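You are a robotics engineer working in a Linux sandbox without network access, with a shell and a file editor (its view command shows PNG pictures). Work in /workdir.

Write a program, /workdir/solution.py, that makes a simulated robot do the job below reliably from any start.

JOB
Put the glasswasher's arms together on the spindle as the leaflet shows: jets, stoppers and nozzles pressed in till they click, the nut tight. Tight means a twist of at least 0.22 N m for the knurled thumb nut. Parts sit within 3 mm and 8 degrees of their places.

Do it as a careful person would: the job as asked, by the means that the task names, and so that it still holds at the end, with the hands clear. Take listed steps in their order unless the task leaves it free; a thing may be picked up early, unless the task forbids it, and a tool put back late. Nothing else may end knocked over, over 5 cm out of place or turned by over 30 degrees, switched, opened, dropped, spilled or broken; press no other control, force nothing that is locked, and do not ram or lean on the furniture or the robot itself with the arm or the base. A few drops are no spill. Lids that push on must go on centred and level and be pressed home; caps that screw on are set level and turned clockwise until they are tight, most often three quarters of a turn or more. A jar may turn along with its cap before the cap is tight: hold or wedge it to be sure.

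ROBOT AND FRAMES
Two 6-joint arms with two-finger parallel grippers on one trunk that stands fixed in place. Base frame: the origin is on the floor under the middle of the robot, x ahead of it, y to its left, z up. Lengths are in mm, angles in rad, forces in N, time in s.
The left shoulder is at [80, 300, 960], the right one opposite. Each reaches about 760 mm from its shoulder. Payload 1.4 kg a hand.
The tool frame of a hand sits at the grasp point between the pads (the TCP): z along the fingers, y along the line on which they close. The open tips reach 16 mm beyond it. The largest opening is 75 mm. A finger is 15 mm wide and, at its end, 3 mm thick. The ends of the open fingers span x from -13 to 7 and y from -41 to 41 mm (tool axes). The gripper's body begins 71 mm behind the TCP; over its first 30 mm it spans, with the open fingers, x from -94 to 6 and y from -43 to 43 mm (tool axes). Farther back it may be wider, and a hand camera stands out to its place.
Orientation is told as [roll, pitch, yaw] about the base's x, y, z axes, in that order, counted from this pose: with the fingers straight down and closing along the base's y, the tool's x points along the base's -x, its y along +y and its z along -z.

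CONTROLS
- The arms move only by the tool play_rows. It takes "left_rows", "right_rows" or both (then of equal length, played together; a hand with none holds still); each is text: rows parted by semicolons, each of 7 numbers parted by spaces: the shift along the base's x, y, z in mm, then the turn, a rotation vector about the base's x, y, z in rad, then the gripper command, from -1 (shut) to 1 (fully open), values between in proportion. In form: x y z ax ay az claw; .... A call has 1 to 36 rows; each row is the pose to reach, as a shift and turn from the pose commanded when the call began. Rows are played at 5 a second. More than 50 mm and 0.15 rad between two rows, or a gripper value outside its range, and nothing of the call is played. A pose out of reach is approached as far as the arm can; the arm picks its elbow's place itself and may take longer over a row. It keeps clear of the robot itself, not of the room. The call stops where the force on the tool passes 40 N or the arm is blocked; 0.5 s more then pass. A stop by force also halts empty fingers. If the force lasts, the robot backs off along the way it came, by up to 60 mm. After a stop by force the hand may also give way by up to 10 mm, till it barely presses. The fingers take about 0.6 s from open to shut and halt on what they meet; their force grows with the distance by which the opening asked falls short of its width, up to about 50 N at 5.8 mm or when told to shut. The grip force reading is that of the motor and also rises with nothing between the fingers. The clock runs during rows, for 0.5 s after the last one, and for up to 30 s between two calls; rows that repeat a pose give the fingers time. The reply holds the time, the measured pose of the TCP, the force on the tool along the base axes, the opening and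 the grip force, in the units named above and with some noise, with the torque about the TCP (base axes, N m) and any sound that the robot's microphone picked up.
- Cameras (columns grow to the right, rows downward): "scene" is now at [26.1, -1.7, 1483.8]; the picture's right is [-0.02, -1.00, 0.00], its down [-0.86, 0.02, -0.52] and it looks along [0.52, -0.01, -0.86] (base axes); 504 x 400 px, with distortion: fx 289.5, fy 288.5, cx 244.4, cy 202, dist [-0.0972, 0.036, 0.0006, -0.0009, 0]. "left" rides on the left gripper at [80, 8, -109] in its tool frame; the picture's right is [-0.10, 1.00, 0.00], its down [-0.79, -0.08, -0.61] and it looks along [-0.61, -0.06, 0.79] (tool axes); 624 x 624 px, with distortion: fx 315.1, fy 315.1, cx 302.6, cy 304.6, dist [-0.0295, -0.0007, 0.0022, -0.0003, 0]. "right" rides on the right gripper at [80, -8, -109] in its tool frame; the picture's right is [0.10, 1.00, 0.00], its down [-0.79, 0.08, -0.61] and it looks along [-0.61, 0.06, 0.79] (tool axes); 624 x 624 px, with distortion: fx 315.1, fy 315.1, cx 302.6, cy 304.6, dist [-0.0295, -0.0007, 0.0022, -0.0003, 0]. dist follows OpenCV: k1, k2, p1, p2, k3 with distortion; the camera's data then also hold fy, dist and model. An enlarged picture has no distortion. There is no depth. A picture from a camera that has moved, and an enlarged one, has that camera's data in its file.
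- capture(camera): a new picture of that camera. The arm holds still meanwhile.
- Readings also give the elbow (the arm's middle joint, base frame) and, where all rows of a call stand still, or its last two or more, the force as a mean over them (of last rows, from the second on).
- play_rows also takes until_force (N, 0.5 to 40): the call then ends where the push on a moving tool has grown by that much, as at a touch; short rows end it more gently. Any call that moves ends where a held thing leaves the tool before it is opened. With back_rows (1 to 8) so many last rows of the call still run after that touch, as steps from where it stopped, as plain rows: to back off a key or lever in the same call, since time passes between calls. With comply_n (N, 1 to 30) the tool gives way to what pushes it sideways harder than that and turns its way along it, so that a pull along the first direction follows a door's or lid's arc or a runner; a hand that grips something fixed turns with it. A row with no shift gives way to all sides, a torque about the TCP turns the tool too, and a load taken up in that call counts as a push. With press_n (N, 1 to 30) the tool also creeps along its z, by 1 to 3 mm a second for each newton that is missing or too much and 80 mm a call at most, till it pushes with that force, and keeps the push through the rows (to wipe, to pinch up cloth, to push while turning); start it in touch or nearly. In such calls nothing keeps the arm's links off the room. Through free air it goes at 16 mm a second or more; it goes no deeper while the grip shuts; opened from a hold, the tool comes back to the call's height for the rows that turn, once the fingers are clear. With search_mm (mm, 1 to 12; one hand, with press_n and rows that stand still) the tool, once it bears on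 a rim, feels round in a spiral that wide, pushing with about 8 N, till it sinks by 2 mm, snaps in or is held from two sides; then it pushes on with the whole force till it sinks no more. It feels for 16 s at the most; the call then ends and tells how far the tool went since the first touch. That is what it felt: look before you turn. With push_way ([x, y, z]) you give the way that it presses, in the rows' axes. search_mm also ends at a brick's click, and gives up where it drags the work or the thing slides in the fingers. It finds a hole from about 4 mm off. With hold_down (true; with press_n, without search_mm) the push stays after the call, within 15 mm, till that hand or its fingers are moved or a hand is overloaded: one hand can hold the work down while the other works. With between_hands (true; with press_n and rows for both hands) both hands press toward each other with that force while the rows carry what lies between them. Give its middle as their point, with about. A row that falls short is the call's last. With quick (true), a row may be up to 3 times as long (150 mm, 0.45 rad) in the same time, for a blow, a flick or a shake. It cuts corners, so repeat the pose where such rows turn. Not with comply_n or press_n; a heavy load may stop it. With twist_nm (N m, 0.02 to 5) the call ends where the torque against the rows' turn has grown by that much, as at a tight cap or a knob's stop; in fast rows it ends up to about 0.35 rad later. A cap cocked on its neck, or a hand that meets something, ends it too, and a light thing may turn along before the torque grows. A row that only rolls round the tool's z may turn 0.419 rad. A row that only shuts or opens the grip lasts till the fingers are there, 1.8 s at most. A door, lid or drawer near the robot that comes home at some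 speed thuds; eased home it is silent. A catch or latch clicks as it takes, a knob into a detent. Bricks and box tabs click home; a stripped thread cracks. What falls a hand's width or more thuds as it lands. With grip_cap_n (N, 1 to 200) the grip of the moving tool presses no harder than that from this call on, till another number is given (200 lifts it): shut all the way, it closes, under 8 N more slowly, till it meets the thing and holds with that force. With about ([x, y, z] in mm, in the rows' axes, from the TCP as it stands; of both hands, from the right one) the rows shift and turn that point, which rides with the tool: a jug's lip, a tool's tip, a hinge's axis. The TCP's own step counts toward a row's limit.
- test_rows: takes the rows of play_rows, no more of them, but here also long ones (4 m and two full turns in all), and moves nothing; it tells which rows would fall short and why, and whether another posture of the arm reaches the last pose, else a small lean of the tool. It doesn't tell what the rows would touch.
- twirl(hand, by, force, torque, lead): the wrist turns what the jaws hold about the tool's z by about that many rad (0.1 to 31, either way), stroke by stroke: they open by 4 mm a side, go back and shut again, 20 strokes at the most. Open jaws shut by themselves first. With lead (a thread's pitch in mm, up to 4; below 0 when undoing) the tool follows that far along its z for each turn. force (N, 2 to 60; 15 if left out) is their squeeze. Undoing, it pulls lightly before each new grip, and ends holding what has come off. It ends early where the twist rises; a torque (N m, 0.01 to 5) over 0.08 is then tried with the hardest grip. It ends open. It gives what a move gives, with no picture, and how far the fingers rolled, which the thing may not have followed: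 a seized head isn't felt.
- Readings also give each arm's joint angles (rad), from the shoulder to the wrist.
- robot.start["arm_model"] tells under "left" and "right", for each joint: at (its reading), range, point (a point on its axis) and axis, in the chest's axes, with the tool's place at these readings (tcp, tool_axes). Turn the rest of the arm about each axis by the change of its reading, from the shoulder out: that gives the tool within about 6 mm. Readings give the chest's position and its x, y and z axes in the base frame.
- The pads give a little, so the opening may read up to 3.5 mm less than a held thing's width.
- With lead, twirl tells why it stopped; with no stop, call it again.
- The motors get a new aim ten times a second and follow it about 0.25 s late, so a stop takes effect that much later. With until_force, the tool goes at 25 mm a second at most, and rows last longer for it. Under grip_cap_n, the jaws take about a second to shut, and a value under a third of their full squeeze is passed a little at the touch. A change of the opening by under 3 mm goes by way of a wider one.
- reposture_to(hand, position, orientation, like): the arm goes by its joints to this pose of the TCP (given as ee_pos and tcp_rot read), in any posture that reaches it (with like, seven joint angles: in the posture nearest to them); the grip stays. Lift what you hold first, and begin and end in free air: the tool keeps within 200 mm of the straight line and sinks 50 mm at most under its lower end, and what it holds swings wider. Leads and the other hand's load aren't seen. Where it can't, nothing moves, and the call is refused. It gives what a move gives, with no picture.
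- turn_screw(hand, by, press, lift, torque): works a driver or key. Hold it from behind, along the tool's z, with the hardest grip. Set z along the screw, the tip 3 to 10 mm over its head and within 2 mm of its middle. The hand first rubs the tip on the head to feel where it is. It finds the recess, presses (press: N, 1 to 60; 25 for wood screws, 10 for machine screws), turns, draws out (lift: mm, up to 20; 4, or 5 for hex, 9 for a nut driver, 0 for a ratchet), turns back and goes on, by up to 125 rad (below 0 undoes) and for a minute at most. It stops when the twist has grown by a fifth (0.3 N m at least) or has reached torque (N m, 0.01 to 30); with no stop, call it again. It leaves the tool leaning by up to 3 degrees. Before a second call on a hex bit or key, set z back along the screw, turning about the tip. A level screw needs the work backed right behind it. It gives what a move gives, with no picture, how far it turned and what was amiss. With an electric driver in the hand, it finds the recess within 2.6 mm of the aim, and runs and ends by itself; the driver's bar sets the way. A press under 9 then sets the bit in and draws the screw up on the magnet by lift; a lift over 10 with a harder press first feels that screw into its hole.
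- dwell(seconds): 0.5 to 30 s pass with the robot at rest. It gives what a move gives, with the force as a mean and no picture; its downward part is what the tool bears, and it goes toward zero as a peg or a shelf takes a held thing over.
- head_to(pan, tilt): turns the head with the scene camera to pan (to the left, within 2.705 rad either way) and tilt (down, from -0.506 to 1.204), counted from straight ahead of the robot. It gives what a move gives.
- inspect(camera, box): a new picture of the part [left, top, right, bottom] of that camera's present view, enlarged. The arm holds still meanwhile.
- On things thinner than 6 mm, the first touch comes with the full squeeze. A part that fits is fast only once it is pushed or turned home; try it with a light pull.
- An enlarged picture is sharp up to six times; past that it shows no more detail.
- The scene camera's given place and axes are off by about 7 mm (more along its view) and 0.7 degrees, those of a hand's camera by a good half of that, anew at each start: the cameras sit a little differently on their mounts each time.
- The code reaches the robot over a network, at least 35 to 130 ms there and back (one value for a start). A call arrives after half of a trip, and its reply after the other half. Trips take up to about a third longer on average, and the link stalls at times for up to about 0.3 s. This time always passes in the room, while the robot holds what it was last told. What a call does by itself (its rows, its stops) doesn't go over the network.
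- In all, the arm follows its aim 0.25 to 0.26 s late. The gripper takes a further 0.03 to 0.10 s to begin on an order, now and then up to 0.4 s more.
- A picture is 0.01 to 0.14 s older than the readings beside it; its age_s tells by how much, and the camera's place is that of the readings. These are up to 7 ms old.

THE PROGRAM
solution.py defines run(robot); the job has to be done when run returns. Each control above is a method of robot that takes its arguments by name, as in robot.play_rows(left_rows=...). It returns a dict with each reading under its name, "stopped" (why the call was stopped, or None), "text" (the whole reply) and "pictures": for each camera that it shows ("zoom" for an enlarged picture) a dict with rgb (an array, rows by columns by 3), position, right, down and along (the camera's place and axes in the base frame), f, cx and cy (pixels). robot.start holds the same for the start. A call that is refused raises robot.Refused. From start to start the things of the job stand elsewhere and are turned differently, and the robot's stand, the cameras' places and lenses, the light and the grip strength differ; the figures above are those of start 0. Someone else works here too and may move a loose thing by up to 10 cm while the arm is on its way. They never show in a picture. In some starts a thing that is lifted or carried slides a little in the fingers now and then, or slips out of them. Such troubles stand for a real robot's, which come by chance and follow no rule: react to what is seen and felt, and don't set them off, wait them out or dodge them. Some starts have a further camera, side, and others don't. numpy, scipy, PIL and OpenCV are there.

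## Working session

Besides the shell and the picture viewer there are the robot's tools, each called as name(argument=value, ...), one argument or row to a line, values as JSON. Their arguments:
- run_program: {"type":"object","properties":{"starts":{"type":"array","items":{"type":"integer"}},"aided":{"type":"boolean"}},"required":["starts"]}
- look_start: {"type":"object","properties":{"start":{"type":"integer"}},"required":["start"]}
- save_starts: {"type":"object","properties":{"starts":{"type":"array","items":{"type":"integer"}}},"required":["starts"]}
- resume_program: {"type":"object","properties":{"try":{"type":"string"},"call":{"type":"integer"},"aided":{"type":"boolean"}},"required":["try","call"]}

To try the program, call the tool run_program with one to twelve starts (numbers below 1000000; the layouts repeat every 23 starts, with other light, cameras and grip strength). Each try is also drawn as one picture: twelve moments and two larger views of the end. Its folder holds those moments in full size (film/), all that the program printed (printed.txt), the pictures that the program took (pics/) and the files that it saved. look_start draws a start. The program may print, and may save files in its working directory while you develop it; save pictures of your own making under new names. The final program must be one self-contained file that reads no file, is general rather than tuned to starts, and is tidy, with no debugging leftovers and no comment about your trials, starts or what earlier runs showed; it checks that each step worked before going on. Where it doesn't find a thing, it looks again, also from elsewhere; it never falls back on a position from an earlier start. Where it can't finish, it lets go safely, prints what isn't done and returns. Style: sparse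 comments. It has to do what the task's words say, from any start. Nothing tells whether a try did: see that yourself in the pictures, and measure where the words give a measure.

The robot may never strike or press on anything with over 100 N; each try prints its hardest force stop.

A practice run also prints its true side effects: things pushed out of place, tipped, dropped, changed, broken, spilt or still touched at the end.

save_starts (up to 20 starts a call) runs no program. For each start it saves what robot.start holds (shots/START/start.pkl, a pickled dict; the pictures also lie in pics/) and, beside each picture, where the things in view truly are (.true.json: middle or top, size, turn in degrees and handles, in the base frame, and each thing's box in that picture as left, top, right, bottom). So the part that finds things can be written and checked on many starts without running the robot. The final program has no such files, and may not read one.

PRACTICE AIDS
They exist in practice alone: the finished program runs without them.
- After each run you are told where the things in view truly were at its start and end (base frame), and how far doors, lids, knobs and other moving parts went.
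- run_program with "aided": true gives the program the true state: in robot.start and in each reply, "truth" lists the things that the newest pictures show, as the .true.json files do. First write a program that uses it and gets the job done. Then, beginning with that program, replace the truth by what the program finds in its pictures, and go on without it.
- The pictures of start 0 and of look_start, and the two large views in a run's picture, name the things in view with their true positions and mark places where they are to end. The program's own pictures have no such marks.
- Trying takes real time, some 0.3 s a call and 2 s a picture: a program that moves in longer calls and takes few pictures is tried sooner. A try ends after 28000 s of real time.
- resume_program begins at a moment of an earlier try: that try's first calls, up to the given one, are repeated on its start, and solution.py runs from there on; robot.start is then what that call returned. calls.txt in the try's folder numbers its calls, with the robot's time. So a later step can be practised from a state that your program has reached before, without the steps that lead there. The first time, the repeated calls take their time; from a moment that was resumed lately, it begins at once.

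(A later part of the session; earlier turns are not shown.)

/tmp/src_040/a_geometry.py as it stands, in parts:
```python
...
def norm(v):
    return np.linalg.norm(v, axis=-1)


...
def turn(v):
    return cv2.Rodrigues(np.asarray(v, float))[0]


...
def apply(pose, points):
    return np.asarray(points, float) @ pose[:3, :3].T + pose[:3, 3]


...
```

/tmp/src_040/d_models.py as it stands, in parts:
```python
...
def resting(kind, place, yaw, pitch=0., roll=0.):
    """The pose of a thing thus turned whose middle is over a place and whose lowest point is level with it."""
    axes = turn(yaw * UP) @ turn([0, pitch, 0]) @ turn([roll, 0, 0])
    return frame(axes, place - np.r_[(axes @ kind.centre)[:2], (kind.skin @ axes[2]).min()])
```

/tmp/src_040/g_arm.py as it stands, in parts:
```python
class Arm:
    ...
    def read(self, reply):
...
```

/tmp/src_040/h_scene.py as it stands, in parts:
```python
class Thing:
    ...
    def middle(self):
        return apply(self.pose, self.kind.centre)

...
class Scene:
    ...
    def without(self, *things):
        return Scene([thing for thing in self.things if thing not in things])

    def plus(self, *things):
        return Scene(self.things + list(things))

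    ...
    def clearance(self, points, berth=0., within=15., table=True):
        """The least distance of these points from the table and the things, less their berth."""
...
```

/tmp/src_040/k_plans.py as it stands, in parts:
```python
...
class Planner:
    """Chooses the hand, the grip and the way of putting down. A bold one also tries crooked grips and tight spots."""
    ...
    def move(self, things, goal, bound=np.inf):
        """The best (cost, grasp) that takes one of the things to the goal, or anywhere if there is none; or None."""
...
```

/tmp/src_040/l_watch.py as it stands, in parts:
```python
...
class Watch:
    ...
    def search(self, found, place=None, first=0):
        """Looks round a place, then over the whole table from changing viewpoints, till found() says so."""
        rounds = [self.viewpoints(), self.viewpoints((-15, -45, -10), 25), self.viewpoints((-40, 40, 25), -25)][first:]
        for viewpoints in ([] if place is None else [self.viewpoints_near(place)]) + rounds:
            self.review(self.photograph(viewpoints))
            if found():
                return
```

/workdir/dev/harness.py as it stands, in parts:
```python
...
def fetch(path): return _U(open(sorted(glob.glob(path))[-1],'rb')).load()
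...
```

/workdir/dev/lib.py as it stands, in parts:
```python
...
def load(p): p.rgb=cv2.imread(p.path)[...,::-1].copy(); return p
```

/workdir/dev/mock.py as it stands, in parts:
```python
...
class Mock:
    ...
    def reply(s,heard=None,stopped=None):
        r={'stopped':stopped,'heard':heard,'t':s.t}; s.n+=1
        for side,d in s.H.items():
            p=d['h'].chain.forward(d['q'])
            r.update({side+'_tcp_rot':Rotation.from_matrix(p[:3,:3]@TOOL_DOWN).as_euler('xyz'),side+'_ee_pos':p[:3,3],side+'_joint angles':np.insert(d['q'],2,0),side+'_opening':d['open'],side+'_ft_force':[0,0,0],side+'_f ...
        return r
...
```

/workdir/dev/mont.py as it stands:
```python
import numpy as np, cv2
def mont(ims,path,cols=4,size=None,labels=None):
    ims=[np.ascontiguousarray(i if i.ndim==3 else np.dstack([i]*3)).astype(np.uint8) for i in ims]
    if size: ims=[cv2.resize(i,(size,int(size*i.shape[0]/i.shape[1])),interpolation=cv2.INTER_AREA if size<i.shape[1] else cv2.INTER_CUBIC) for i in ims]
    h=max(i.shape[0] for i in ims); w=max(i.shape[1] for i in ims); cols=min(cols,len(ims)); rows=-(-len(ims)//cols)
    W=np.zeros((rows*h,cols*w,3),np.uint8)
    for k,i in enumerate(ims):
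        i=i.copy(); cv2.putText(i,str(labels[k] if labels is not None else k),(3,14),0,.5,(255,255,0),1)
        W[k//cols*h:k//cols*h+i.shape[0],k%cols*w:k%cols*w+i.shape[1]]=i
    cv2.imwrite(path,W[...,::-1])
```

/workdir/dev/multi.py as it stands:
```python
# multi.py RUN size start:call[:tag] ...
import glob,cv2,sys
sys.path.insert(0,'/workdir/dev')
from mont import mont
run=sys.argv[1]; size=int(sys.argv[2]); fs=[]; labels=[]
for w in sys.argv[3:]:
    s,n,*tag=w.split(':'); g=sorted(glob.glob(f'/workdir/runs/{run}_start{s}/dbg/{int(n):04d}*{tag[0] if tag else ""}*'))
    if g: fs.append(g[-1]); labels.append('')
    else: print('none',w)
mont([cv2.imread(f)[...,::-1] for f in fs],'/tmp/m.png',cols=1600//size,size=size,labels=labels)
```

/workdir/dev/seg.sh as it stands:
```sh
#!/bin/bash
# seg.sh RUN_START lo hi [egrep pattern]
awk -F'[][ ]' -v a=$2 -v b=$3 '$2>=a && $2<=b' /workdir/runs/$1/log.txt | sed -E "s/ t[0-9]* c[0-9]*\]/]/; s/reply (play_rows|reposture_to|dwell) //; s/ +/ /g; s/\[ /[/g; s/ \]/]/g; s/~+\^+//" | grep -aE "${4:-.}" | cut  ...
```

View /tmp/m.png

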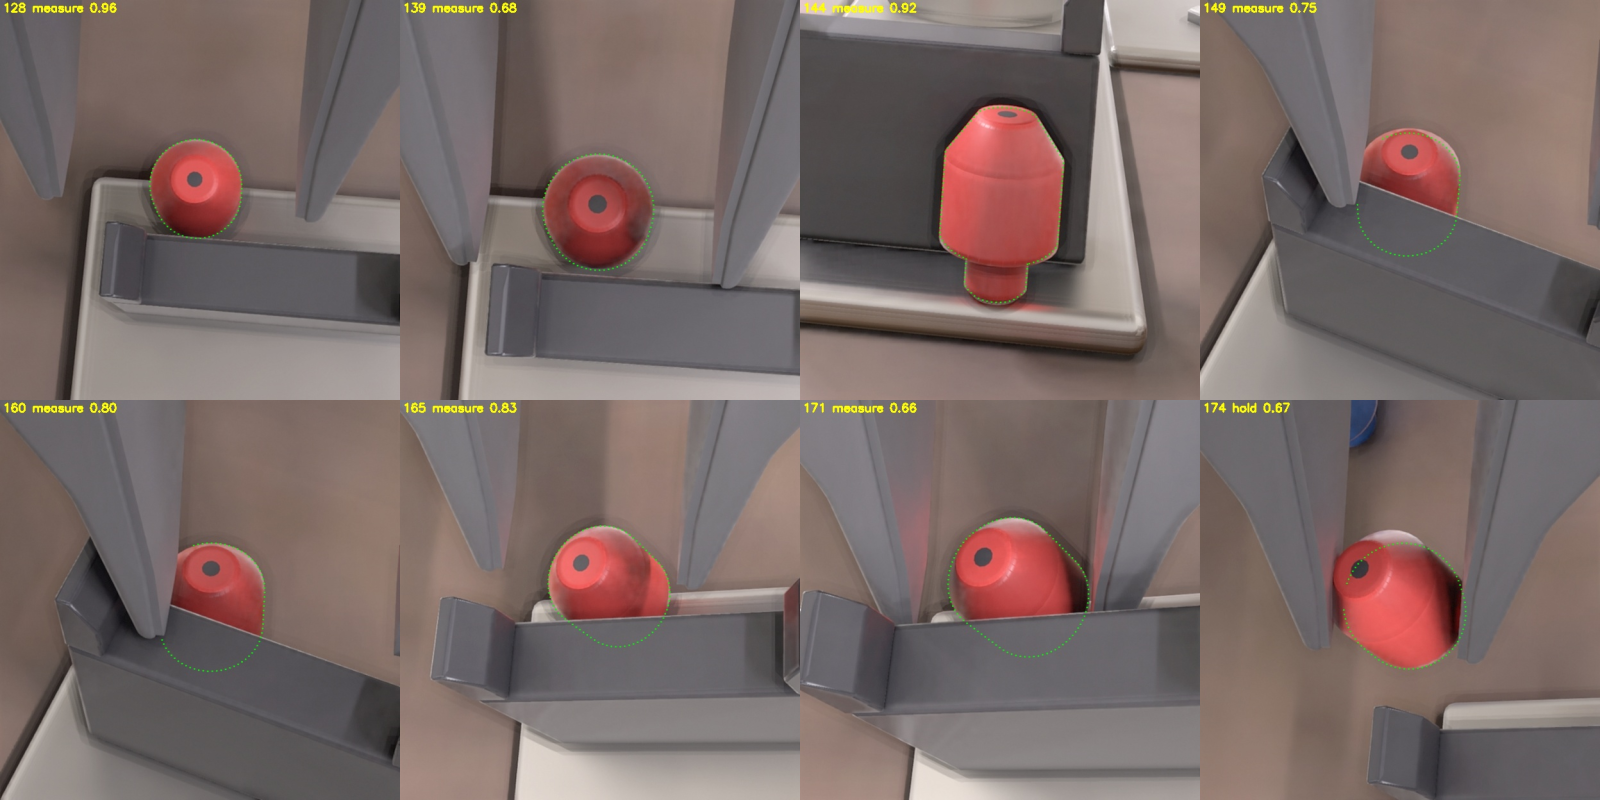

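```bash
cd /workdir && sed -n '147,153p' runs/040_start10/calls.txt | cut -c1-420; cat > /tmp/t1.py <<'EOF'
exec(open('/workdir/dev/lib.py').read())
L=pickle.load(open('runs/040_start10/lags.pkl','rb'))
j=fetch('runs/040_start10/keep/0160_step.pkl'); h=j.active
print({k:v for k,v in h.reply.items() if k not in('pictures','truth','text')})
print(h.reply['text'][:1500])
print(h.motors,h.aim,h.chain.limits)
for k,(side,start,m,way,lag,step,free,a,b) in enumerate(L[:110]):
    if np.abs(lag).max()>.045: print(k,side,m.round(2),way,(lag*1000).round(),step,free)
EOF
python3 /tmp/t1.py
```

```text
147 420.2 s play_rows
148 426.6 s play_rows
149 426.7 s inspect
150 429.4 s play_rows
151 431.6 s play_rows
152 434.1 s play_rows
153 437.5 s play_rows
{'stopped': None, 't': 458.1, 'left_ee_pos': [260.9, 485.0, 1009.2], 'left_tcp_rot': [0.054, -0.043, 0.039], 'left_ft_force': [0.6, -0.1, 0.2], 'left_mean force': [0.57, 0.39, -0.43], 'left_torque': [-0.04, 0.02, -0.02], 'left_opening': 28.2, 'left_finger_force': 0.0, 'left_joint angles': [-0.641, 0.08, 0.0, 1.621, 1.374, 1.592, -0.602], 'left_elbow': [96.2, 323.3, 1222.3], 'right_ee_pos': [542.4, -137.5, 785.9], 'right_tcp_rot': [-0.014, 0.045, -1.225], 'right_ft_force': [-2.4, -3.3, 14.7], 'right_mean force': [-2.01, -2.47, 15.1], 'right_torque': [0.08, -0.15, -0.03], 'right_opening': 27.1, 'right_finger_force': 0.0, 'right_joint angles': [0.225, 1.201, 0.0, 0.737, 1.223, 1.527, 1.449], 'right_elbow': [318.5, -239.3, 1055.0], "right joints allow a turn about the tool's z of": [0.524, -0.349], 'chest position': [-0.2, 0.0, 959.9], 'chest axes': [[1.0, 0.0, 0.0004], [0.0, 1.0, 0.0], [-0.0004, 0.0, 1.0]], 'head pan, tilt': [0.016, 1.002]}
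t: 458.1
left_ee_pos: [260.9, 485.0, 1009.2]
left_tcp_rot: [0.054, -0.043, 0.039]
left_ft_force: [0.6, -0.1, 0.2]
left_mean force: [0.57, 0.39, -0.43]
left_torque: [-0.04, 0.02, -0.02]
left_opening: 28.2
left_finger_force: 0.0
left_joint angles: [-0.641, 0.08, 0.0, 1.621, 1.374, 1.592, -0.602]
left_elbow: [96.2, 323.3, 1222.3]
right_ee_pos: [542.4, -137.5, 785.9]
right_tcp_rot: [-0.014, 0.045, -1.225]
right_ft_force: [-2.4, -3.3, 14.7]
right_mean force: [-2.01, -2.47, 15.1]
right_torque: [0.08, -0.15, -0.03]
right_opening: 27.1
right_finger_force: 0.0
right_joint angles: [0.225, 1.201, 0.0, 0.737, 1.223, 1.527, 1.449]
right_elbow: [318.5, -239.3, 1055.0]
right joints allow a turn about the tool's z of: [0.524, -0.349]
chest position: [-0.2, 0.0, 959.9]
chest axes: [[1.0, 0.0, 0.0004], [0.0, 1.0, 0.0], [-0.0004, 0.0, 1.0]]
head pan, tilt: [0.016, 1.002]
[0.23 1.2  0.74 1.22 1.53 1.45] [0.24 1.28 0.77 1.13 1.59 1.46] [[-2.58  3.02]
 [-1.54  2.06]
 [ 0.03  3.05]
 [-1.54  1.54]
 [ 0.03  3.11]
 [-2.06  2.06]]
69 right [0.1  1.1  1.06 0.93 1.16 1.62] [ 1.  1.  1. -1.  1.  0.] [  9.  54.  10. -38.  35.   3.] 8.0 True
70 right [0.1  1.11 1.04 0.94 1.16 1.61] [ 1.  1. -1. -1.  1.  0.] [ 11.  55. -11. -59.  36.   6.] 3.0 True
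71 right [0.1  1.11 1.05 0.94 1.15 1.61] [ 1.  1.  1. -1.  1.  0.] [ 16.  64.  23. -56.  46.   2.] 3.0 True
72 right [0.1  1.12 1.05 0.93 1.15 1.61] [ 1.  1.  1. -1.  1.  0.] [ 22.  72.  28. -55.  53.   2.] 3.0 True
73 right [0.09 1.11 1.06 0.92 1.13 1.61] [ 1.  1.  1. -1.  1.  0.] [ 26.  75.  20. -40.  67.   1.] 3.0 True
74 right [0.09 1.12 1.05 0.93 1.13 1.61] [ 1.  1. -1. -1.  1.  0.] [ 26.  70. -10. -62.  65.   3.] 3.0 True
75 right [0.09 1.12 1.05 0.93 1.12 1.61] [ 1.  1.  1. -1.  1.  0.] [ 31.  67.  24. -59.  81.   5.] 3.0 True
76 right [0.09 1.12 1.05 0.92 1.11 1.61] [ 1.  1.  1. -1.  1.  0.] [ 31.  67.  23. -57.  84.   2.] 3.0 True
83 right [0.23 1.22 0.68 1.27 1.56 1.46] [-1. -1.  1. -1.  1.  0.] [-14. -34.  27. -73.  23.   2.] 8.0 True
84 right [0.22 1.22 0.7  1.25 1.52 1.45] [-1.  1.  1. -1.  0.  0.] [ -5.  53.  42. -99.  44.   7.] 8.0 True
85 right [0.22 1.21 0.73 1.23 1.52 1.45] [ 1.  1.  1. -1.  1.  0.] [  11.   74.   38. -101.   67.    3.] 8.0 True
86 right [0.22 1.2  0.73 1.23 1.52 1.45] [ 1.  1.  1. -1.  1.  0.] [ 12.  78.  35. -95.  66.   7.] 3.0 True
87 right [0.22 1.2  0.73 1.23 1.53 1.45] [ 1.  1.  1. -1.  1.  1.] [ 13.  78.  38. -95.  64.  28.] 3.0 True
88 right [0.23 1.2  0.74 1.22 1.53 1.45] [ 1.  1.  1. -1.  1.  1.] [ 13.  80.  37. -92.  62.  32.] 3.0 True
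89 right [0.23 1.21 0.7  1.25 1.54 1.45] [ 1.  1. -1. -1.  1.  0.] [  11.   66.   11. -117.   51.   10.] 3.0 True
90 right [0.22 1.2  0.73 1.23 1.53 1.45] [-1.  1.  1. -1.  1.  0.] [  -4.   76.   46. -101.   63.   11.] 3.0 True
91 right [0.22 1.21 0.73 1.23 1.53 1.45] [ 1.  1.  1. -1.  1.  0.] [  15.   75.   47. -102.   63.   10.] 3.0 True
92 right [0.23 1.2  0.74 1.22 1.53 1.45] [ 1.  1.  1. -1.  1.  0.] [ 15.  81.  36. -94.  62.   9.] 3.0 True
```

```bash
cd /workdir && P="== fit|relay|grip |hold |carry|!! t|measure|at grasp|review|stage|drag"; W=150 dev/seg.sh 040_start14 612 640 "$P"; echo; W=150 dev/seg.sh 040_start18 490 530 "$P"; echo;  W=150 dev/seg.sh 040_start16 112 232 "$P" | grep -v stage
```

```text
[613] == fit sleeve [545.39 -52.19 793.5] 1.72
[613] grip left sleeve@[705. 338.1 740.] yaw-0.0 tilt0.1 T[697.9 338.1 769.6] h-0 l45 open 39.00 lift [0. 0. 40.]
[616] measure sleeve@[705. 338.1 740.] yaw-0.0 tilt0.1 0.86 [-0.92 -4.51 -0.43] [-0.08 -0.04 0.] True
[617] stage 0.55 [1.54 -2.07 3.24]
[618] stage 0.20 [-1.14 -1. 0.06]
[619] stage 0 [0.01 -0.34 1.46]
[624] at grasp [-0.42 0.5 0.67] [0.05 0.01 -0.32]
[625] measure sleeve@[704. 333.6 739.5] yaw-0.0 tilt0.1 0.73 [-0.15 4.25 0.15] [0.1 0.38 -0.] True
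[625] !! trouble Trouble('it is not amid the pads') 
[627] == fit sleeve [545.39 -52.19 793.5] 2.70
[627] grip left sleeve@[703.9 337.8 739.7] yaw0.0 tilt0.5 T[698. 334.3 768.8] h30 l49 open 39.00 lift [0. 0. 40.]
[630] measure sleeve@[703.9 337.8 739.7] yaw0.0 tilt0.5 0.85 [0.08 -0.37 -0.18] [-0.06 -0.19 -0.] True
[631] stage 0.55 [-0.48 0.66 0.53]
[632] stage 0.20 [-0.43 0.71 -0.07]
[633] stage 0 [-0.73 -0.61 -1.44]
[634] at grasp [-0.35 -0.44 -0.98] [-0.15 0.11 -0.15]
[635] measure sleeve@[704. 337.5 739.5] yaw-0.0 tilt0.3 0.90 [-0.05 0.02 0.09] [-0.04 0.13 0.] True
[638] hold sleeve 0.93 [0.32 -0.02 0.85] [-0.9 1.89 0.02]
[638] carry T[539. -48.3 821.4] h-30 l51 drop 0.00
[640] hold sleeve 0.89 [0.48 0.64 -0.] [-0.77 -2.25 0.01]

[490] measure sleeve@[597.9 374.3 739.7] yaw0.0 tilt0.0 0.77 [0.25 -0.03 0.25] [0.07 0.24 0.] True
[493] hold sleeve 0.80 [-0.09 0.19 -0.25] [0.17 0.52 0.08]
[493] carry T[531.7 -48.6 823.9] h-30 l39 drop 0.00
[495] hold sleeve 0.85 [-0.03 -0.07 0.36] [-0.01 0.28 0.01]
[498] hold sleeve 0.81 [0.05 -0.04 -0.05] [-0.03 0.02 0.02]
[505] measure sleeve@[538.1 -52.1 793.5] yaw-0.1 tilt0.0 0.84 [0.54 0.26 1.31] [1.01 1.34 0.] True
[505] == fit rinse arm [538.06 -52.1 823.5] 2.42
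[505] grip left rinse arm@[710.9 215.9 740.] yaw-3.2 tilt0.1 T[674. 218. 759.8] h-3 l38 open 27.40 lift [0. 0. 40.]
[508] measure rinse arm@[710.9 215.9 740.] yaw-3.2 tilt0.1 0.81 [-0.75 -3.55 -0.58] [-0.05 -0.09 -0.3] True
[509] stage 0.55 [1.08 -0.25 2.1]
[510] stage 0.20 [-0.23 -0.02 0.07]
[511] stage 0 [-3.05 0.32 -2.57]
[512] at grasp [-0.03 0.06 -0.02] [0.15 -0.08 -0.27]
[513] measure rinse arm@[710.1 212.4 739.4] yaw-3.5 tilt0.1 0.76 [0.8 4.31 0.69] [-0.01 0.14 0.19] True
[513] !! trouble Trouble('it is not amid the pads') 
[515] == fit rinse arm [538.06 -52.1 823.5] 2.77
[515] grip left rinse arm@[711. 216.7 740.1] yaw-3.3 tilt0.1 T[638.8 220.9 760.5] h-3 l30 open 27.40 lift [0. 0. 40.]
[518] measure rinse arm@[711. 216.7 740.1] yaw-3.3 tilt0.1 0.81 [-0.34 -0.53 0.38] [0.06 0.03 0.07] True
[519] stage 0.55 [3.12 0.35 2.87]
[520] stage 0.20 [1.59 -0.06 1.97]
[521] stage 0 [0.28 0.1 -0.84]
[521] at grasp [0.28 0.1 -0.84] [-0.11 -0.1 0.21]
[522] measure rinse arm@[710.6 216.2 740.4] yaw-3.3 tilt0.1 0.77 [-0.25 0.6 -0.65] [-0. -0. 0.06] True
[525] hold rinse arm 0.71 [0.25 0.38 0.09] [-0.11 -0.09 0.06]
[525] carry T[466. -52.3 843.3] h-0 l30 drop 0.00
[527] hold rinse arm 0.81 [0.07 0.22 -0.07] [0.08 0. 0.1]
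[530] hold rinse arm 0.85 [-0.05 -0.37 -0.22] [-0.12 -0.03 -0.07]

[113] carry T[581.6 -82.4 767.5] h-30 l48 drop 0.00
[115] hold nozzle 0.83 [0.17 -0.21 0.14] [0.17 0.48 -0.2]
[120] measure nozzle@[585.6 -89.1 744.3] yaw0.0 tilt0.1 0.88 [1.07 -1.35 0.98] [0.05 -0. 0.] True
[120] relay nozzle@[586.7 -90.5 745.3] yaw0.0 tilt0.0 None None
[120] relay nozzle@[586.7 -90.5 745.3] yaw0.0 tilt0.0 T[360. 150. 740.] h-0 l-180 3.99
[120] grip right nozzle@[586.7 -90.5 745.3] yaw0.0 tilt0.0 T[585.3 -95.5 770.7] h-75 l-22 open 23.00 lift [0. 0. 40.]
[126] measure nozzle@[586.7 -90.5 745.3] yaw0.0 tilt0.0 0.78 [2.49 -1.2 0.32] [-0.02 0.02 -0.] True
[132] at grasp [0.78 0.69 -0.53] [-0.07 -0.21 0.04]
[133] measure nozzle@[589.2 -91.7 745.6] yaw0.0 tilt0.1 0.08 [-0.91 0.97 -0.23] [-0.01 -0.02 0.] False
[134] !! trouble Missing(<<run_path>.Thing object at 0x7f3bb69ff1d0>) 
[156] review nozzle@[590.8 -92.4 751.3] yaw-153.2 tilt90.5 0.62 lacking []
[156] relay nozzle@[590.8 -92.4 751.3] yaw-153.2 tilt90.5 None None
[156] relay nozzle@[590.8 -92.4 751.3] yaw-153.2 tilt90.5 None None
[156] drag left nozzle@[590.8 -92.4 751.3] yaw-153.2 tilt90.5 T[597.9 -80.8 772.7] h-0 l30 [-17.5 30.31 0.]
[161] measure nozzle@[590.8 -92.4 751.3] yaw-153.2 tilt90.5 0.85 [0.34 -0.6 -0.22] [0.17 -0.41 2.2] True
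[164] dragged [-22.35 32.02 -16.49] [5.64 -3.76 -1.28]
[166] !! trouble Missing(<<run_path>.Thing object at 0x7f3bb687c670>) 
[190] review nozzle@[588.5 -86.3 751.7] yaw9.8 tilt89.6 0.70 lacking []
[190] relay nozzle@[588.5 -86.3 751.7] yaw9.8 tilt89.6 None None
[190] relay nozzle@[588.5 -86.3 751.7] yaw9.8 tilt89.6 None None
[190] drag right nozzle@[588.5 -86.3 751.7] yaw9.8 tilt89.6 T[594.3 -82.4 774.1] h75 l-0 [-17.5 30.31 0.]
[198] measure nozzle@[588.5 -86.3 751.7] yaw9.8 tilt89.6 0.79 [0.85 1.07 0.42] [-0.22 0.82 1.] True
[203] dragged [-22.58 27.87 -9.96] [-3.21 -2.22 0.61]
[205] !! trouble Missing(<<run_path>.Thing object at 0x7f3bb68b83d0>) 
[226] review nozzle@[578.6 -47.3 748.1] yaw157.0 tilt90.8 0.66 lacking []
[226] relay nozzle@[578.6 -47.3 748.1] yaw157.0 tilt90.8 T[352. 156.7 747.] h-40 l90 2.43
[226] grip left nozzle@[578.6 -47.3 748.1] yaw157.0 tilt90.8 T[582.7 -48.9 758.3] h-22 l45 open 23.00 lift [0. 0. 40.]
[229] measure nozzle@[578.6 -47.3 748.1] yaw157.0 tilt90.8 0.84 [-1.76 -0.26 -1.37] [0.28 -0.29 1.12] True
```

```bash
cd /workdir && cat > /tmp/t1.py <<'EOF'
exec(open('/workdir/dev/lib.py').read())
j=fetch('runs/036_start9/keep/0056_step.pkl')
t=min(j.scene.of(BLUE),key=lambda t:norm(t.middle[:2]-[645,-161]))
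for d in (225,240,270,300,330,0):
    way=turn(d*DEG*UP)@[1,0,0]; out=[]
    for l in (14,20,28):
        c=t.middle+l*way; c[2]=745
        pose=resting(BLUE,c,d*DEG,np.pi/2)
        room=j.scene.without(t).clearance(apply(pose,BLUE.skin)+2*UP)
        there=Thing(BLUE,pose); p=Planner(j.hands,j.scene.without(t).plus(there),bold=True).move([there],None)
        out.append((round(room,1),p and round(p[0],1)))
    print(d,out,flush=True)
EOF
time python3 /tmp/t1.py
```

```text
225 [(np.float64(-1.4), np.float64(4.5)), (np.float64(1.0), np.float64(2.2)), (np.float64(2.0), np.float64(1.5))]
240 [(np.float64(0.1), None), (np.float64(2.0), np.float64(4.8)), (np.float64(2.0), np.float64(2.0))]
270 [(np.float64(2.0), None), (np.float64(2.0), np.float64(6.9)), (np.float64(2.9), np.float64(2.4))]
300 [(np.float64(2.0), None), (np.float64(2.0), np.float64(9.2)), (np.float64(2.3), np.float64(4.5))]
330 [(np.float64(2.0), None), (np.float64(3.9), None), (np.float64(7.0), None)]
0 [(np.float64(2.0), None), (np.float64(5.4), None), (np.float64(7.0), None)]
real	0m40.494s
user	0m40.257s
sys	0m0.120s
```

```bash
cd /workdir && P="== fit|relay|grip |hold |carry|!! t|aim|swung|pushed|entered|twist|truth|push"; W=190 dev/seg.sh 040_start3 472 556 "$P" | cut -c1-170 | awk 'NR<75'
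```

```text
[475] hold nut 0.77 [-0.33 -0.16 -0.1] [-1.05 1.2 0.]
[475] carry T[583.7 0.7 875.6] h30 l39 drop 0.00
[477] hold nut 0.76 [-0.35 -0.12 0.38] [-0.02 0. -0.]
[480] hold nut 0.76 [-0.42 -0.13 0.15] [-0.12 -0.08 -0.01]
[480] aim 0.77 [0.3 -0.07 0.25]
[480] truth nut right [600.0, 3.0, 883.0] 1 152.00 believed [1.82 1.27 22.96] seat [589.54 4.17 853.5] tool T[586.5 2.1 898.2] h30 l39 stand []
[483] swung 0 0 [0.09 0.6 1.95] F [-5. -3. 1.2]
[484] pushed nudge [1.35 1.33 2.86] F [4.65 2.39 1.78]
[485] pushed push [3.9 2.79 1.49] F [0.38 0.03 5.79]
[486] twist -30.00 [3.94 0.29 6.46] F [-4.76 -4.02 1.71]
[487] hold nut 0.80 [0.16 -0.06 0.39] [0.03 -1.84 -0.01]
[487] aim 0.92 [-0.08 -0.46 -0.06]
[492] hold nut 0.72 [-0.37 -0.23 -0.04] [-0.86 1.83 -0.01]
[492] aim 0.84 [0.19 -0.07 0.09]
[492] truth nut right [599.0, 3.0, 882.0] 1 152.00 believed [0.94 1.12 22.01] seat [589.54 4.17 853.5] tool T[586.2 2.3 897.] h30 l37 stand []
[493] swung 0 0 [2.01 1.77 2.14] F [-6.8 -3.1 0.6]
[494] pushed nudge [2.95 2.14 3.21] F [5. 2.81 1.26]
[495] pushed push [3.11 2.23 3.] F [4.84 2.87 2.51]
[496] twist -30.00 [3.52 0.34 6.57] F [-4.86 -3.88 2.14]
[497] hold nut 0.75 [-0.32 0.12 0.27] [-0.2 0.45 -0.03]
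[497] aim 0.89 [-0.07 -0.47 -0.04]
[502] hold nut 0.74 [-0.23 -0.36 -0.31] [-0.12 0.05 0.04]
[502] aim 0.77 [0.44 -0.24 0.31]
[502] truth nut right [600.0, 3.0, 883.0] 1 152.00 believed [3.18 2.38 22.98] seat [589.54 4.17 853.5] tool T[586.7 2.4 897.9] h30 l40 stand []
[505] swung -1.20 0 [0.09 0.39 2.62] F [-1.7 -1.5 1.7]
[506] pushed nudge [1.09 0.97 2.9] F [4.64 2.8 1.51]
[507] pushed push [0.95 0.88 1.11] F [-1.19 -1.05 5.52]
[508] twist -30.00 [3.24 1.14 6.49] F [-5.02 -3.52 2.07]
[509] hold nut 0.73 [-0.25 0.25 0.08] [-0.02 0.15 -0.08]
[509] aim 0.83 [-0.17 -0.53 0.03]
[514] hold nut 0.76 [-0.21 -0.22 -0.03] [0.22 0.02 0.03]
[514] aim 0.88 [0.74 -0.03 0.8]
[514] truth nut right [599.0, 2.0, 885.0] 1 152.00 believed [-3.22 -1.41 23.75] seat [589.54 4.17 853.5] tool T[585.2 1.3 899.1] h30 l40 stand []
[516] swung 1.20 0 [0.12 0.47 1.62] F [-1.9 -0.8 2.1]
[517] pushed nudge [0.36 0.74 1.84] F [-5.72 -3.18 0.17]
[518] pushed push [0.52 0.82 1.02] F [0.16 0.06 6.91]
[519] twist -30.00 [3.6 0.72 6.22] F [-5.02 -3.97 2.24]
[520] hold nut 0.73 [-0.23 0.09 -0.08] [-0.07 0.93 -0.03]
[520] aim 0.86 [-0.41 -0.13 -0.22]
[525] hold nut 0.72 [-0.15 -0.23 -0.2] [-0.04 0.17 0.05]
[525] aim 0.89 [0.85 -0.2 0.86]
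[525] truth nut right [604.0, 5.0, 884.0] 1 152.00 believed [4.45 0.8 23.46] seat [589.54 4.17 853.5] tool T[590.3 4.1 899.] h30 l41 stand []
[528] swung 0 1 [0.01 0.8 1.6] F [-3.4 -2.2 0.7]
[529] pushed nudge [0.88 1. 2.24] F [4.2 3.09 1.37]
[530] pushed push [0.84 0.97 0.95] F [-1.67 -0.84 4.16]
[531] twist -30.00 [2.91 0.36 5.62] F [-4.59 -3.96 2.09]
[532] hold nut 0.75 [-0.15 0.06 0.47] [-0.19 0.1 -0.03]
[532] aim 0.80 [-0.25 -0.3 0.01]
[537] hold nut 0.71 [-0.13 -0.17 -0.46] [0.24 -0.01 0.04]
[537] aim 0.89 [0.5 0.32 0.79]
[537] truth nut right [600.0, 5.0, 885.0] 1 152.00 believed [-1.3 3.18 24.18] seat [589.54 4.17 853.5] tool T[586.4 3.7 899.7] h30 l41 stand []
[539] swung 0 -1 [-0.29 -0.07 1.66] F [-2.1 -0.9 1.9]
[540] pushed nudge [0.55 0.41 2.09] F [4.67 2.54 1.41]
[541] pushed push [1.71 1.05 1.11] F [-0.98 -0.51 6.45]
[542] twist -30.00 [3.05 0.5 5.84] F [-5.09 -4.09 1.92]
[543] hold nut 0.82 [0.41 0.37 0.49] [0.01 -1.73 -0.2]
[543] aim 0.82 [-0.28 -0.24 -0.15]
[548] hold nut 0.74 [-0.12 -0.21 -0.29] [-1.01 1.63 0.06]
[548] aim 0.91 [0.67 0.45 0.92]
[548] truth nut right [603.0, 1.0, 884.0] 1 153.00 believed [6.36 0.77 23.43] seat [589.54 4.17 853.5] tool T[589.3 0.6 899.] h30 l39 stand []
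[550] swung -2.40 0 [0.64 -0.14 1.53] F [-2.6 -2.2 1.]
[551] pushed nudge [-1.33 -0.42 -4.77] F [5.89 2.53 0.26]
[551] entered nut right T[581.4 -0.8 887.2] h31 l41 -2.40 0 push [-1.33 -0.42 -4.77]
[553] twist -34.29 [-2.32 1.76 0.08] F [-5.07 -3.52 1.99]
```

```bash
cd /workdir && cat > dev/t_enter.py <<'EOF'
# per insertion: trials needed and how it went in
import sys,glob,re,collections
C=collections.defaultdict(list)
for f in sorted(glob.glob(f'/workdir/runs/{sys.argv[1]}_start*/log.txt')):
    s=re.search(r'start(\d+)',f)[1]; n=0
    for l in open(f,errors='ignore'):
        if '== fit' in l: n=0; kind=re.search(r'== fit (.*?) \[',l)[1]
        if 'swung' in l: n+=1
        if m:=re.search(r'\[(\d+) .*entered .*? (left|right) T.* l(-?\d+) (\S+) (\S+) (\w+) ',l):
            C[kind].append((n,s,m[1],m[3],m[4],m[5],m[6]))
        if 'not go in' in l and '!! t' in l: C[kind].append((99,s,l[1:5],'','','',''))
for k,v in C.items():
    print(k,len(v),'trials',sorted(collections.Counter(x[0] for x in v).items()),dict(collections.Counter(x[6] for x in v)))
    print('    ',' | '.join(f'{x[1]}:{x[2]} n{x[0]} l{x[3]} ({x[4]},{x[5]})' for x in v if x[0]>2))
EOF
python3 dev/t_enter.py 040; grep -ah "press on" runs/040_start*/log.txt | wc -l; grep -ah "protrusion" runs/040_start*/log.txt | sed -E 's/^\[[^]]*\] protrusion //; s/\[ *\S+ +\S+ +(\S+) *\]/\1/' | awk '{k=$1; h=$(NF-2); c=$NF; a=$(NF-4); b=$(NF-3); if(a<.4||b<.4) h="None"; else h=sprintf("%.1f",int(h*2+(h>0?.5:-.5))/2); print k,c,h}' | sort | uniq -c | awk '{printf "%s:%s/%s×%s  ",$2,$3,$4,$1}'
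```

```text
bush 24 trials [(1, 24)] {'nudge': 14, 'push': 10}
     
wash arm 12 trials [(1, 12)] {'nudge': 8, 'push': 3, 'twist': 1}
     
blue jet 48 trials [(1, 48)] {'push': 25, 'nudge': 22, 'twist': 1}
     
yellow jet 24 trials [(1, 24)] {'push': 17, 'nudge': 6, 'None': 1}
     
stopper 26 trials [(1, 24), (99, 2)] {'nudge': 10, '': 2, 'push': 14}
     10:558  n99 l (,) | 10:658  n99 l (,)
sleeve 12 trials [(1, 12)] {'nudge': 6, 'push': 6}
     
rinse arm 12 trials [(1, 12)] {'push': 4, 'nudge': 8}
     
nut 12 trials [(1, 10), (3, 1), (7, 1)] {'push': 5, 'twist': 1, 'nudge': 6}
     15:600 n3 l28 (-1.20,0) | 3:551 n7 l41 (-2.40,0)
nozzle 48 trials [(1, 45), (2, 2), (3, 1)] {'None': 41, 'twist': 7}
     13:743 n3 l52 (-1.20,0)
19
blue:False/-0.0×4  blue:False/-0.5×1  blue:False/0.5×1  blue:False/1.0×10  blue:True/-0.0×29  blue:True/-0.5×13  blue:True/0.0×5  nozzle:False/1.5×1  nozzle:True/-0.0×6  nozzle:True/-0.5×3  nozzle:True/0.0×6  nozzle:True/0.5×22  nozzle:True/1.0×7  nozzle:True/1.5×1  nozzle:True/2.5×1  nozzle:True/None×2  stopper:True/-0.0×3  stopper:True/-0.5×12  stopper:True/-1.0×2  stopper:True/0.0×1  stopper:True/0.5×3  stopper:True/1.0×1  stopper:True/None×2  yellow:False/1.0×2  yellow:True/-0.0×11  yellow:True/-0.5×11  yellow:True/0.0×2  
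```

```bash
cd /workdir && W=175 dev/seg.sh 040_start10 405 690 "== fit|relay|grip |!! t|review|truth|measure" | awk '/truth/{n++; if(n%5!=1) next} {print}'; W=150 dev/seg.sh 040_start10 468 490 "hold|swung|pushed|twist|aim"
```

```text
[407] truth stopper right [548.0, -148.0, 813.0] 2 -39.00 believed [3.08 1.67 13.18] seat [536.51 -147.23 790.5] tool T[536.7 -146.8 831.8] h15 l14 stand []
[414] relay stopper@[390.6 -417.4 750.3] yaw104.7 tilt90.0 T[360. -90. 740.] h-0 l-180 3.54
[414] grip right stopper@[390.6 -417.4 750.3] yaw104.7 tilt90.0 T[383.9 -398.7 758.9] h-70 l52 open 34.90 lift [0. 0. 40.]
[417] measure stopper@[390.6 -417.4 750.3] yaw104.7 tilt90.0 0.35 [0.56 0.53 -0.49] [-0.69 -0.14 -2.02] True
[427] measure stopper@[391.2 -416.8 749.8] yaw-79.2 tilt90.7 0.30 [-0.54 0.52 -0.54] [-2. -0.58 -1.32] True
[437] measure stopper@[360. -90. 740.] yaw0.0 tilt0.0 0.28 [1.52 -0.37 -0.26] [0.01 0.04 -0.] False
[437] !! trouble Missing(<<run_path>.Thing object at 0x7f1677206f90>) 
[458] review stopper@[350.3 -85.9 749.9] yaw-29.3 tilt88.9 0.66 lacking []
[458] == fit stopper [536.49 150.77 790.5] 3.84
[458] grip right stopper@[350.3 -85.9 749.9] yaw-29.3 tilt88.9 T[362.5 -92.6 761.4] h-29 l-33 open 34.90 lift [0. 0. 40.]
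[464] measure stopper@[350.3 -85.9 749.9] yaw-29.3 tilt88.9 0.84 [2.33 0.7 0.34] [1.66 1.24 -0.92] True
[470] measure stopper@[352.7 -85.2 750.2] yaw102.3 tilt90.8 0.83 [0.24 -0.04 -0.07] [0.96 -0.13 -0.28] True
[507] truth stopper right [546.0, 149.0, 815.0] 2 -42.00 believed [-1.1 0.03 14.41] seat [536.49 150.77 790.5] tool T[525.6 148.6 818.7] h15 l56 stand []
[558] !! trouble Trouble('it does not go in') 
[567] measure stopper@[352.9 -85.2 750.2] yaw92.7 tilt91.1 0.81 [0.22 1.92 -0.89] [-2.87 -5.25 1.1] True
[567] == fit stopper [536.49 150.77 790.5] 5.30
[567] grip right stopper@[353.1 -83.3 749.3] yaw-8.4 tilt85.1 T[365.3 -90.1 761.7] h-29 l-33 open 34.90 lift [0. 0. 40.]
[570] measure stopper@[353.1 -83.3 749.3] yaw-8.4 tilt85.1 0.86 [-0.5 -0.23 -0.23] [-0.05 -0.3 -0.33] True
[575] measure stopper@[352.6 -83.5 749.] yaw-8.8 tilt84.9 0.77 [0.3 0.37 -0.35] [-0.39 -2.05 -0.11] True
[586] truth stopper right [546.0, 149.0, 809.0] 2 -30.00 believed [1.32 0.86 9.01] seat [536.49 150.77 790.5] tool T[526.5 148.2 815.1] h15 l55 stand []
[640] truth stopper right [545.0, 148.0, 813.0] 0 -31.00 believed [3.19 -1.3 12.24] seat [536.49 150.77 790.5] tool T[525.2 146.8 817.4] h15 l57 stand []
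[658] !! trouble Trouble('it does not go in') 
[667] measure stopper@[420. 210. 740.] yaw0.0 tilt0.0 0.65 [0.9 -1.27 -0.51] [0.08 0.06 0.] True
[667] == fit stopper [536.49 150.77 790.5] 0.12
[667] grip left stopper@[420.9 208.7 739.5] yaw0.0 tilt0.1 T[417.3 209.7 765.7] h-15 l12 open 34.90 lift [0. 0. 40.]
[673] measure stopper@[420.9 208.7 739.5] yaw0.0 tilt0.1 0.84 [-0.93 -1.55 -0.36] [-0. -0.06 0.] True
[677] measure stopper@[420. 207.2 739.1] yaw0.0 tilt0.1 0.83 [0.06 0.38 -0.07] [0.04 0.06 0.] True
[473] hold stopper 0.91 [0.4 0.36 0.6] [-0.53 -1.03 -0.47]
[475] hold stopper 0.93 [0.23 -0.59 -0.49] [0. -1.7 0.01]
[478] hold stopper 0.94 [0.01 0.08 -0.16] [-0.23 1.52 -0.01]
[478] aim 0.67 [0.87 -0.35 -0.39]
[480] swung 0 0 [-0.43 0.47 1.39] F [-3.7 -3.4 2.9]
[481] pushed nudge [1.77 2.07 1.8] F [2.85 3.7 1.36]
[482] pushed push [1.04 2.1 0.15] F [-1.91 -0.97 4.28]
[482] twist 0.00 [1.33 2.38 5.15] F [-1.91 -0.97 4.28]
[483] hold stopper 0.98 [0.08 0.02 0.21] [0.37 -1.14 0.]
[483] aim 0.70 [0.83 -0.06 -0.81]
[488] hold stopper 0.94 [0.03 -0.04 -0.17] [-0.41 1.28 -0.02]
[488] aim 0.69 [1.22 -0.62 -0.06]
[490] swung 0 0 [-1.04 0.12 1.26] F [-2. -1.8 1.8]
```

```bash
cd /workdir && W=175 dev/seg.sh 040_start10 488 558 "swung|pushed|twist|truth|line_up" | cut -c1-110 | head -50; python3 dev/multi.py 040 400 10:478:aim 10:483:aim 10:507:aim 10:586:aim 10:417 10:430 10:437 10:464
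```

```text
[488] truth stopper right [545.0, 149.0, 814.0] 2 -41.00 believed [-0.29 1.34 13.33] seat [536.49 150.77 790.5
[488] line_up [-0.99 0. -0.91] height 7.33
[489] line_up [-0.79 0. -0.51] height 7.86
[490] swung 0 0 [-1.04 0.12 1.26] F [-2. -1.8 1.8]
[491] pushed nudge [1.38 2.17 1.38] F [2.42 4.01 0.87]
[492] pushed push [1.24 1.98 0.25] F [-0.39 0.3 4.36]
[492] twist 0.00 [1.53 2.25 5.25] F [-0.39 0.3 4.36]
[498] truth stopper right [544.0, 148.0, 810.0] 2 -41.00 believed [0.52 0.22 9.69] seat [536.49 150.77 790.5] 
[498] line_up [0.3 0. -0.25] height 3.70
[499] swung -1.20 0 [0.02 -0.33 0.68] F [-2.7 -2.5 3.4]
[500] pushed nudge [1.91 1.51 0.97] F [2.75 2.92 1.19]
[501] pushed push [0.94 2.19 0.] F [-0.01 -0.11 4.25]
[501] twist 0.00 [1.23 2.46 5.] F [-0.01 -0.11 4.25]
[507] truth stopper right [546.0, 149.0, 815.0] 2 -42.00 believed [-1.1 0.03 14.41] seat [536.49 150.77 790.5]
[507] line_up [-0.77 0. -2.59] height 8.42
[508] line_up [0.56 0. -0.91] height 10.19
[509] line_up [-0.56 0. -0.3] height 11.00
[510] swung 1.20 0 [-0.48 0.35 1.6] F [-1.4 -2.2 2.5]
[511] pushed nudge [1.46 1.72 1.66] F [2.49 3.5 1.37]
[512] pushed push [1.57 1.56 0.32] F [-0.52 0.36 5.19]
[512] twist 0.00 [1.86 1.84 5.32] F [-0.52 0.36 5.19]
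[518] truth stopper right [547.0, 151.0, 812.0] 2 -41.00 believed [1.7 1.62 11.33] seat [536.49 150.77 790.5] 
[518] line_up [0.21 0. 1.22] height 5.34
[519] line_up [0.13 0. -0.87] height 2.59
[520] line_up [0.09 0. -0.78] height 2.65
[521] swung 0 1 [-0.11 -0.15 1.44] F [-2.1 -1.5 2.1]
[522] pushed nudge [2.77 2.5 1.34] F [2.52 3.48 1.25]
[523] pushed push [1.78 2.85 0.18] F [2.38 2.01 2.73]
[523] twist 0.00 [2.07 3.12 5.18] F [2.38 2.01 2.73]
[529] truth stopper right [547.0, 151.0, 814.0] 2 -41.00 believed [1.06 3.24 14.06] seat [536.49 150.77 790.5]
[529] line_up [-1.31 0. 1.26] height 8.07
[530] line_up [0.99 0. -0.58] height 6.49
[531] line_up [0.67 0. -0.34] height 6.80
[532] swung 0 -1 [0.35 -0.5 1.75] F [-2.8 -3.4 1.7]
[533] pushed nudge [1.81 1.85 1.55] F [2.77 3.4 0.71]
[534] pushed push [1.54 1.51 0.82] F [0.38 -0.08 4.38]
[534] twist 0.00 [1.83 1.79 5.82] F [0.38 -0.08 4.38]
[540] truth stopper right [546.0, 150.0, 815.0] 2 -41.00 believed [3.41 1.57 14.1] seat [536.49 150.77 790.5] 
[540] line_up [1.59 0. 1.76] height 8.11
[541] line_up [1.41 0. -0.53] height 5.40
[542] line_up [-0.37 0. -0.53] height 5.38
[543] swung -2.40 0 [-0.51 0.08 0.58] F [-1. -1.8 0.8]
[544] pushed nudge [-0.35 0.39 0.3] F [1.6 2.96 1.64]
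[545] pushed push [-0.77 0.51 -0.77] F [-2.24 -0.3 4.78]
[545] twist 0.00 [-0.48 0.78 4.23] F [-2.24 -0.3 4.78]
[551] truth stopper right [544.0, 152.0, 817.0] 1 -41.00 believed [-3.64 2.81 16.28] seat [536.49 150.77 790.5
[551] line_up [-4.55 0. -2.75] height 10.28
[552] line_up [0.72 0. 0.04] height 13.14
[553] swung 2.40 0 [0.45 -0.46 0.54] F [-3.3 -2.9 3.3]
[554] pushed nudge [0.75 0.71 0.84] F [2.52 2.77 0.84]
```

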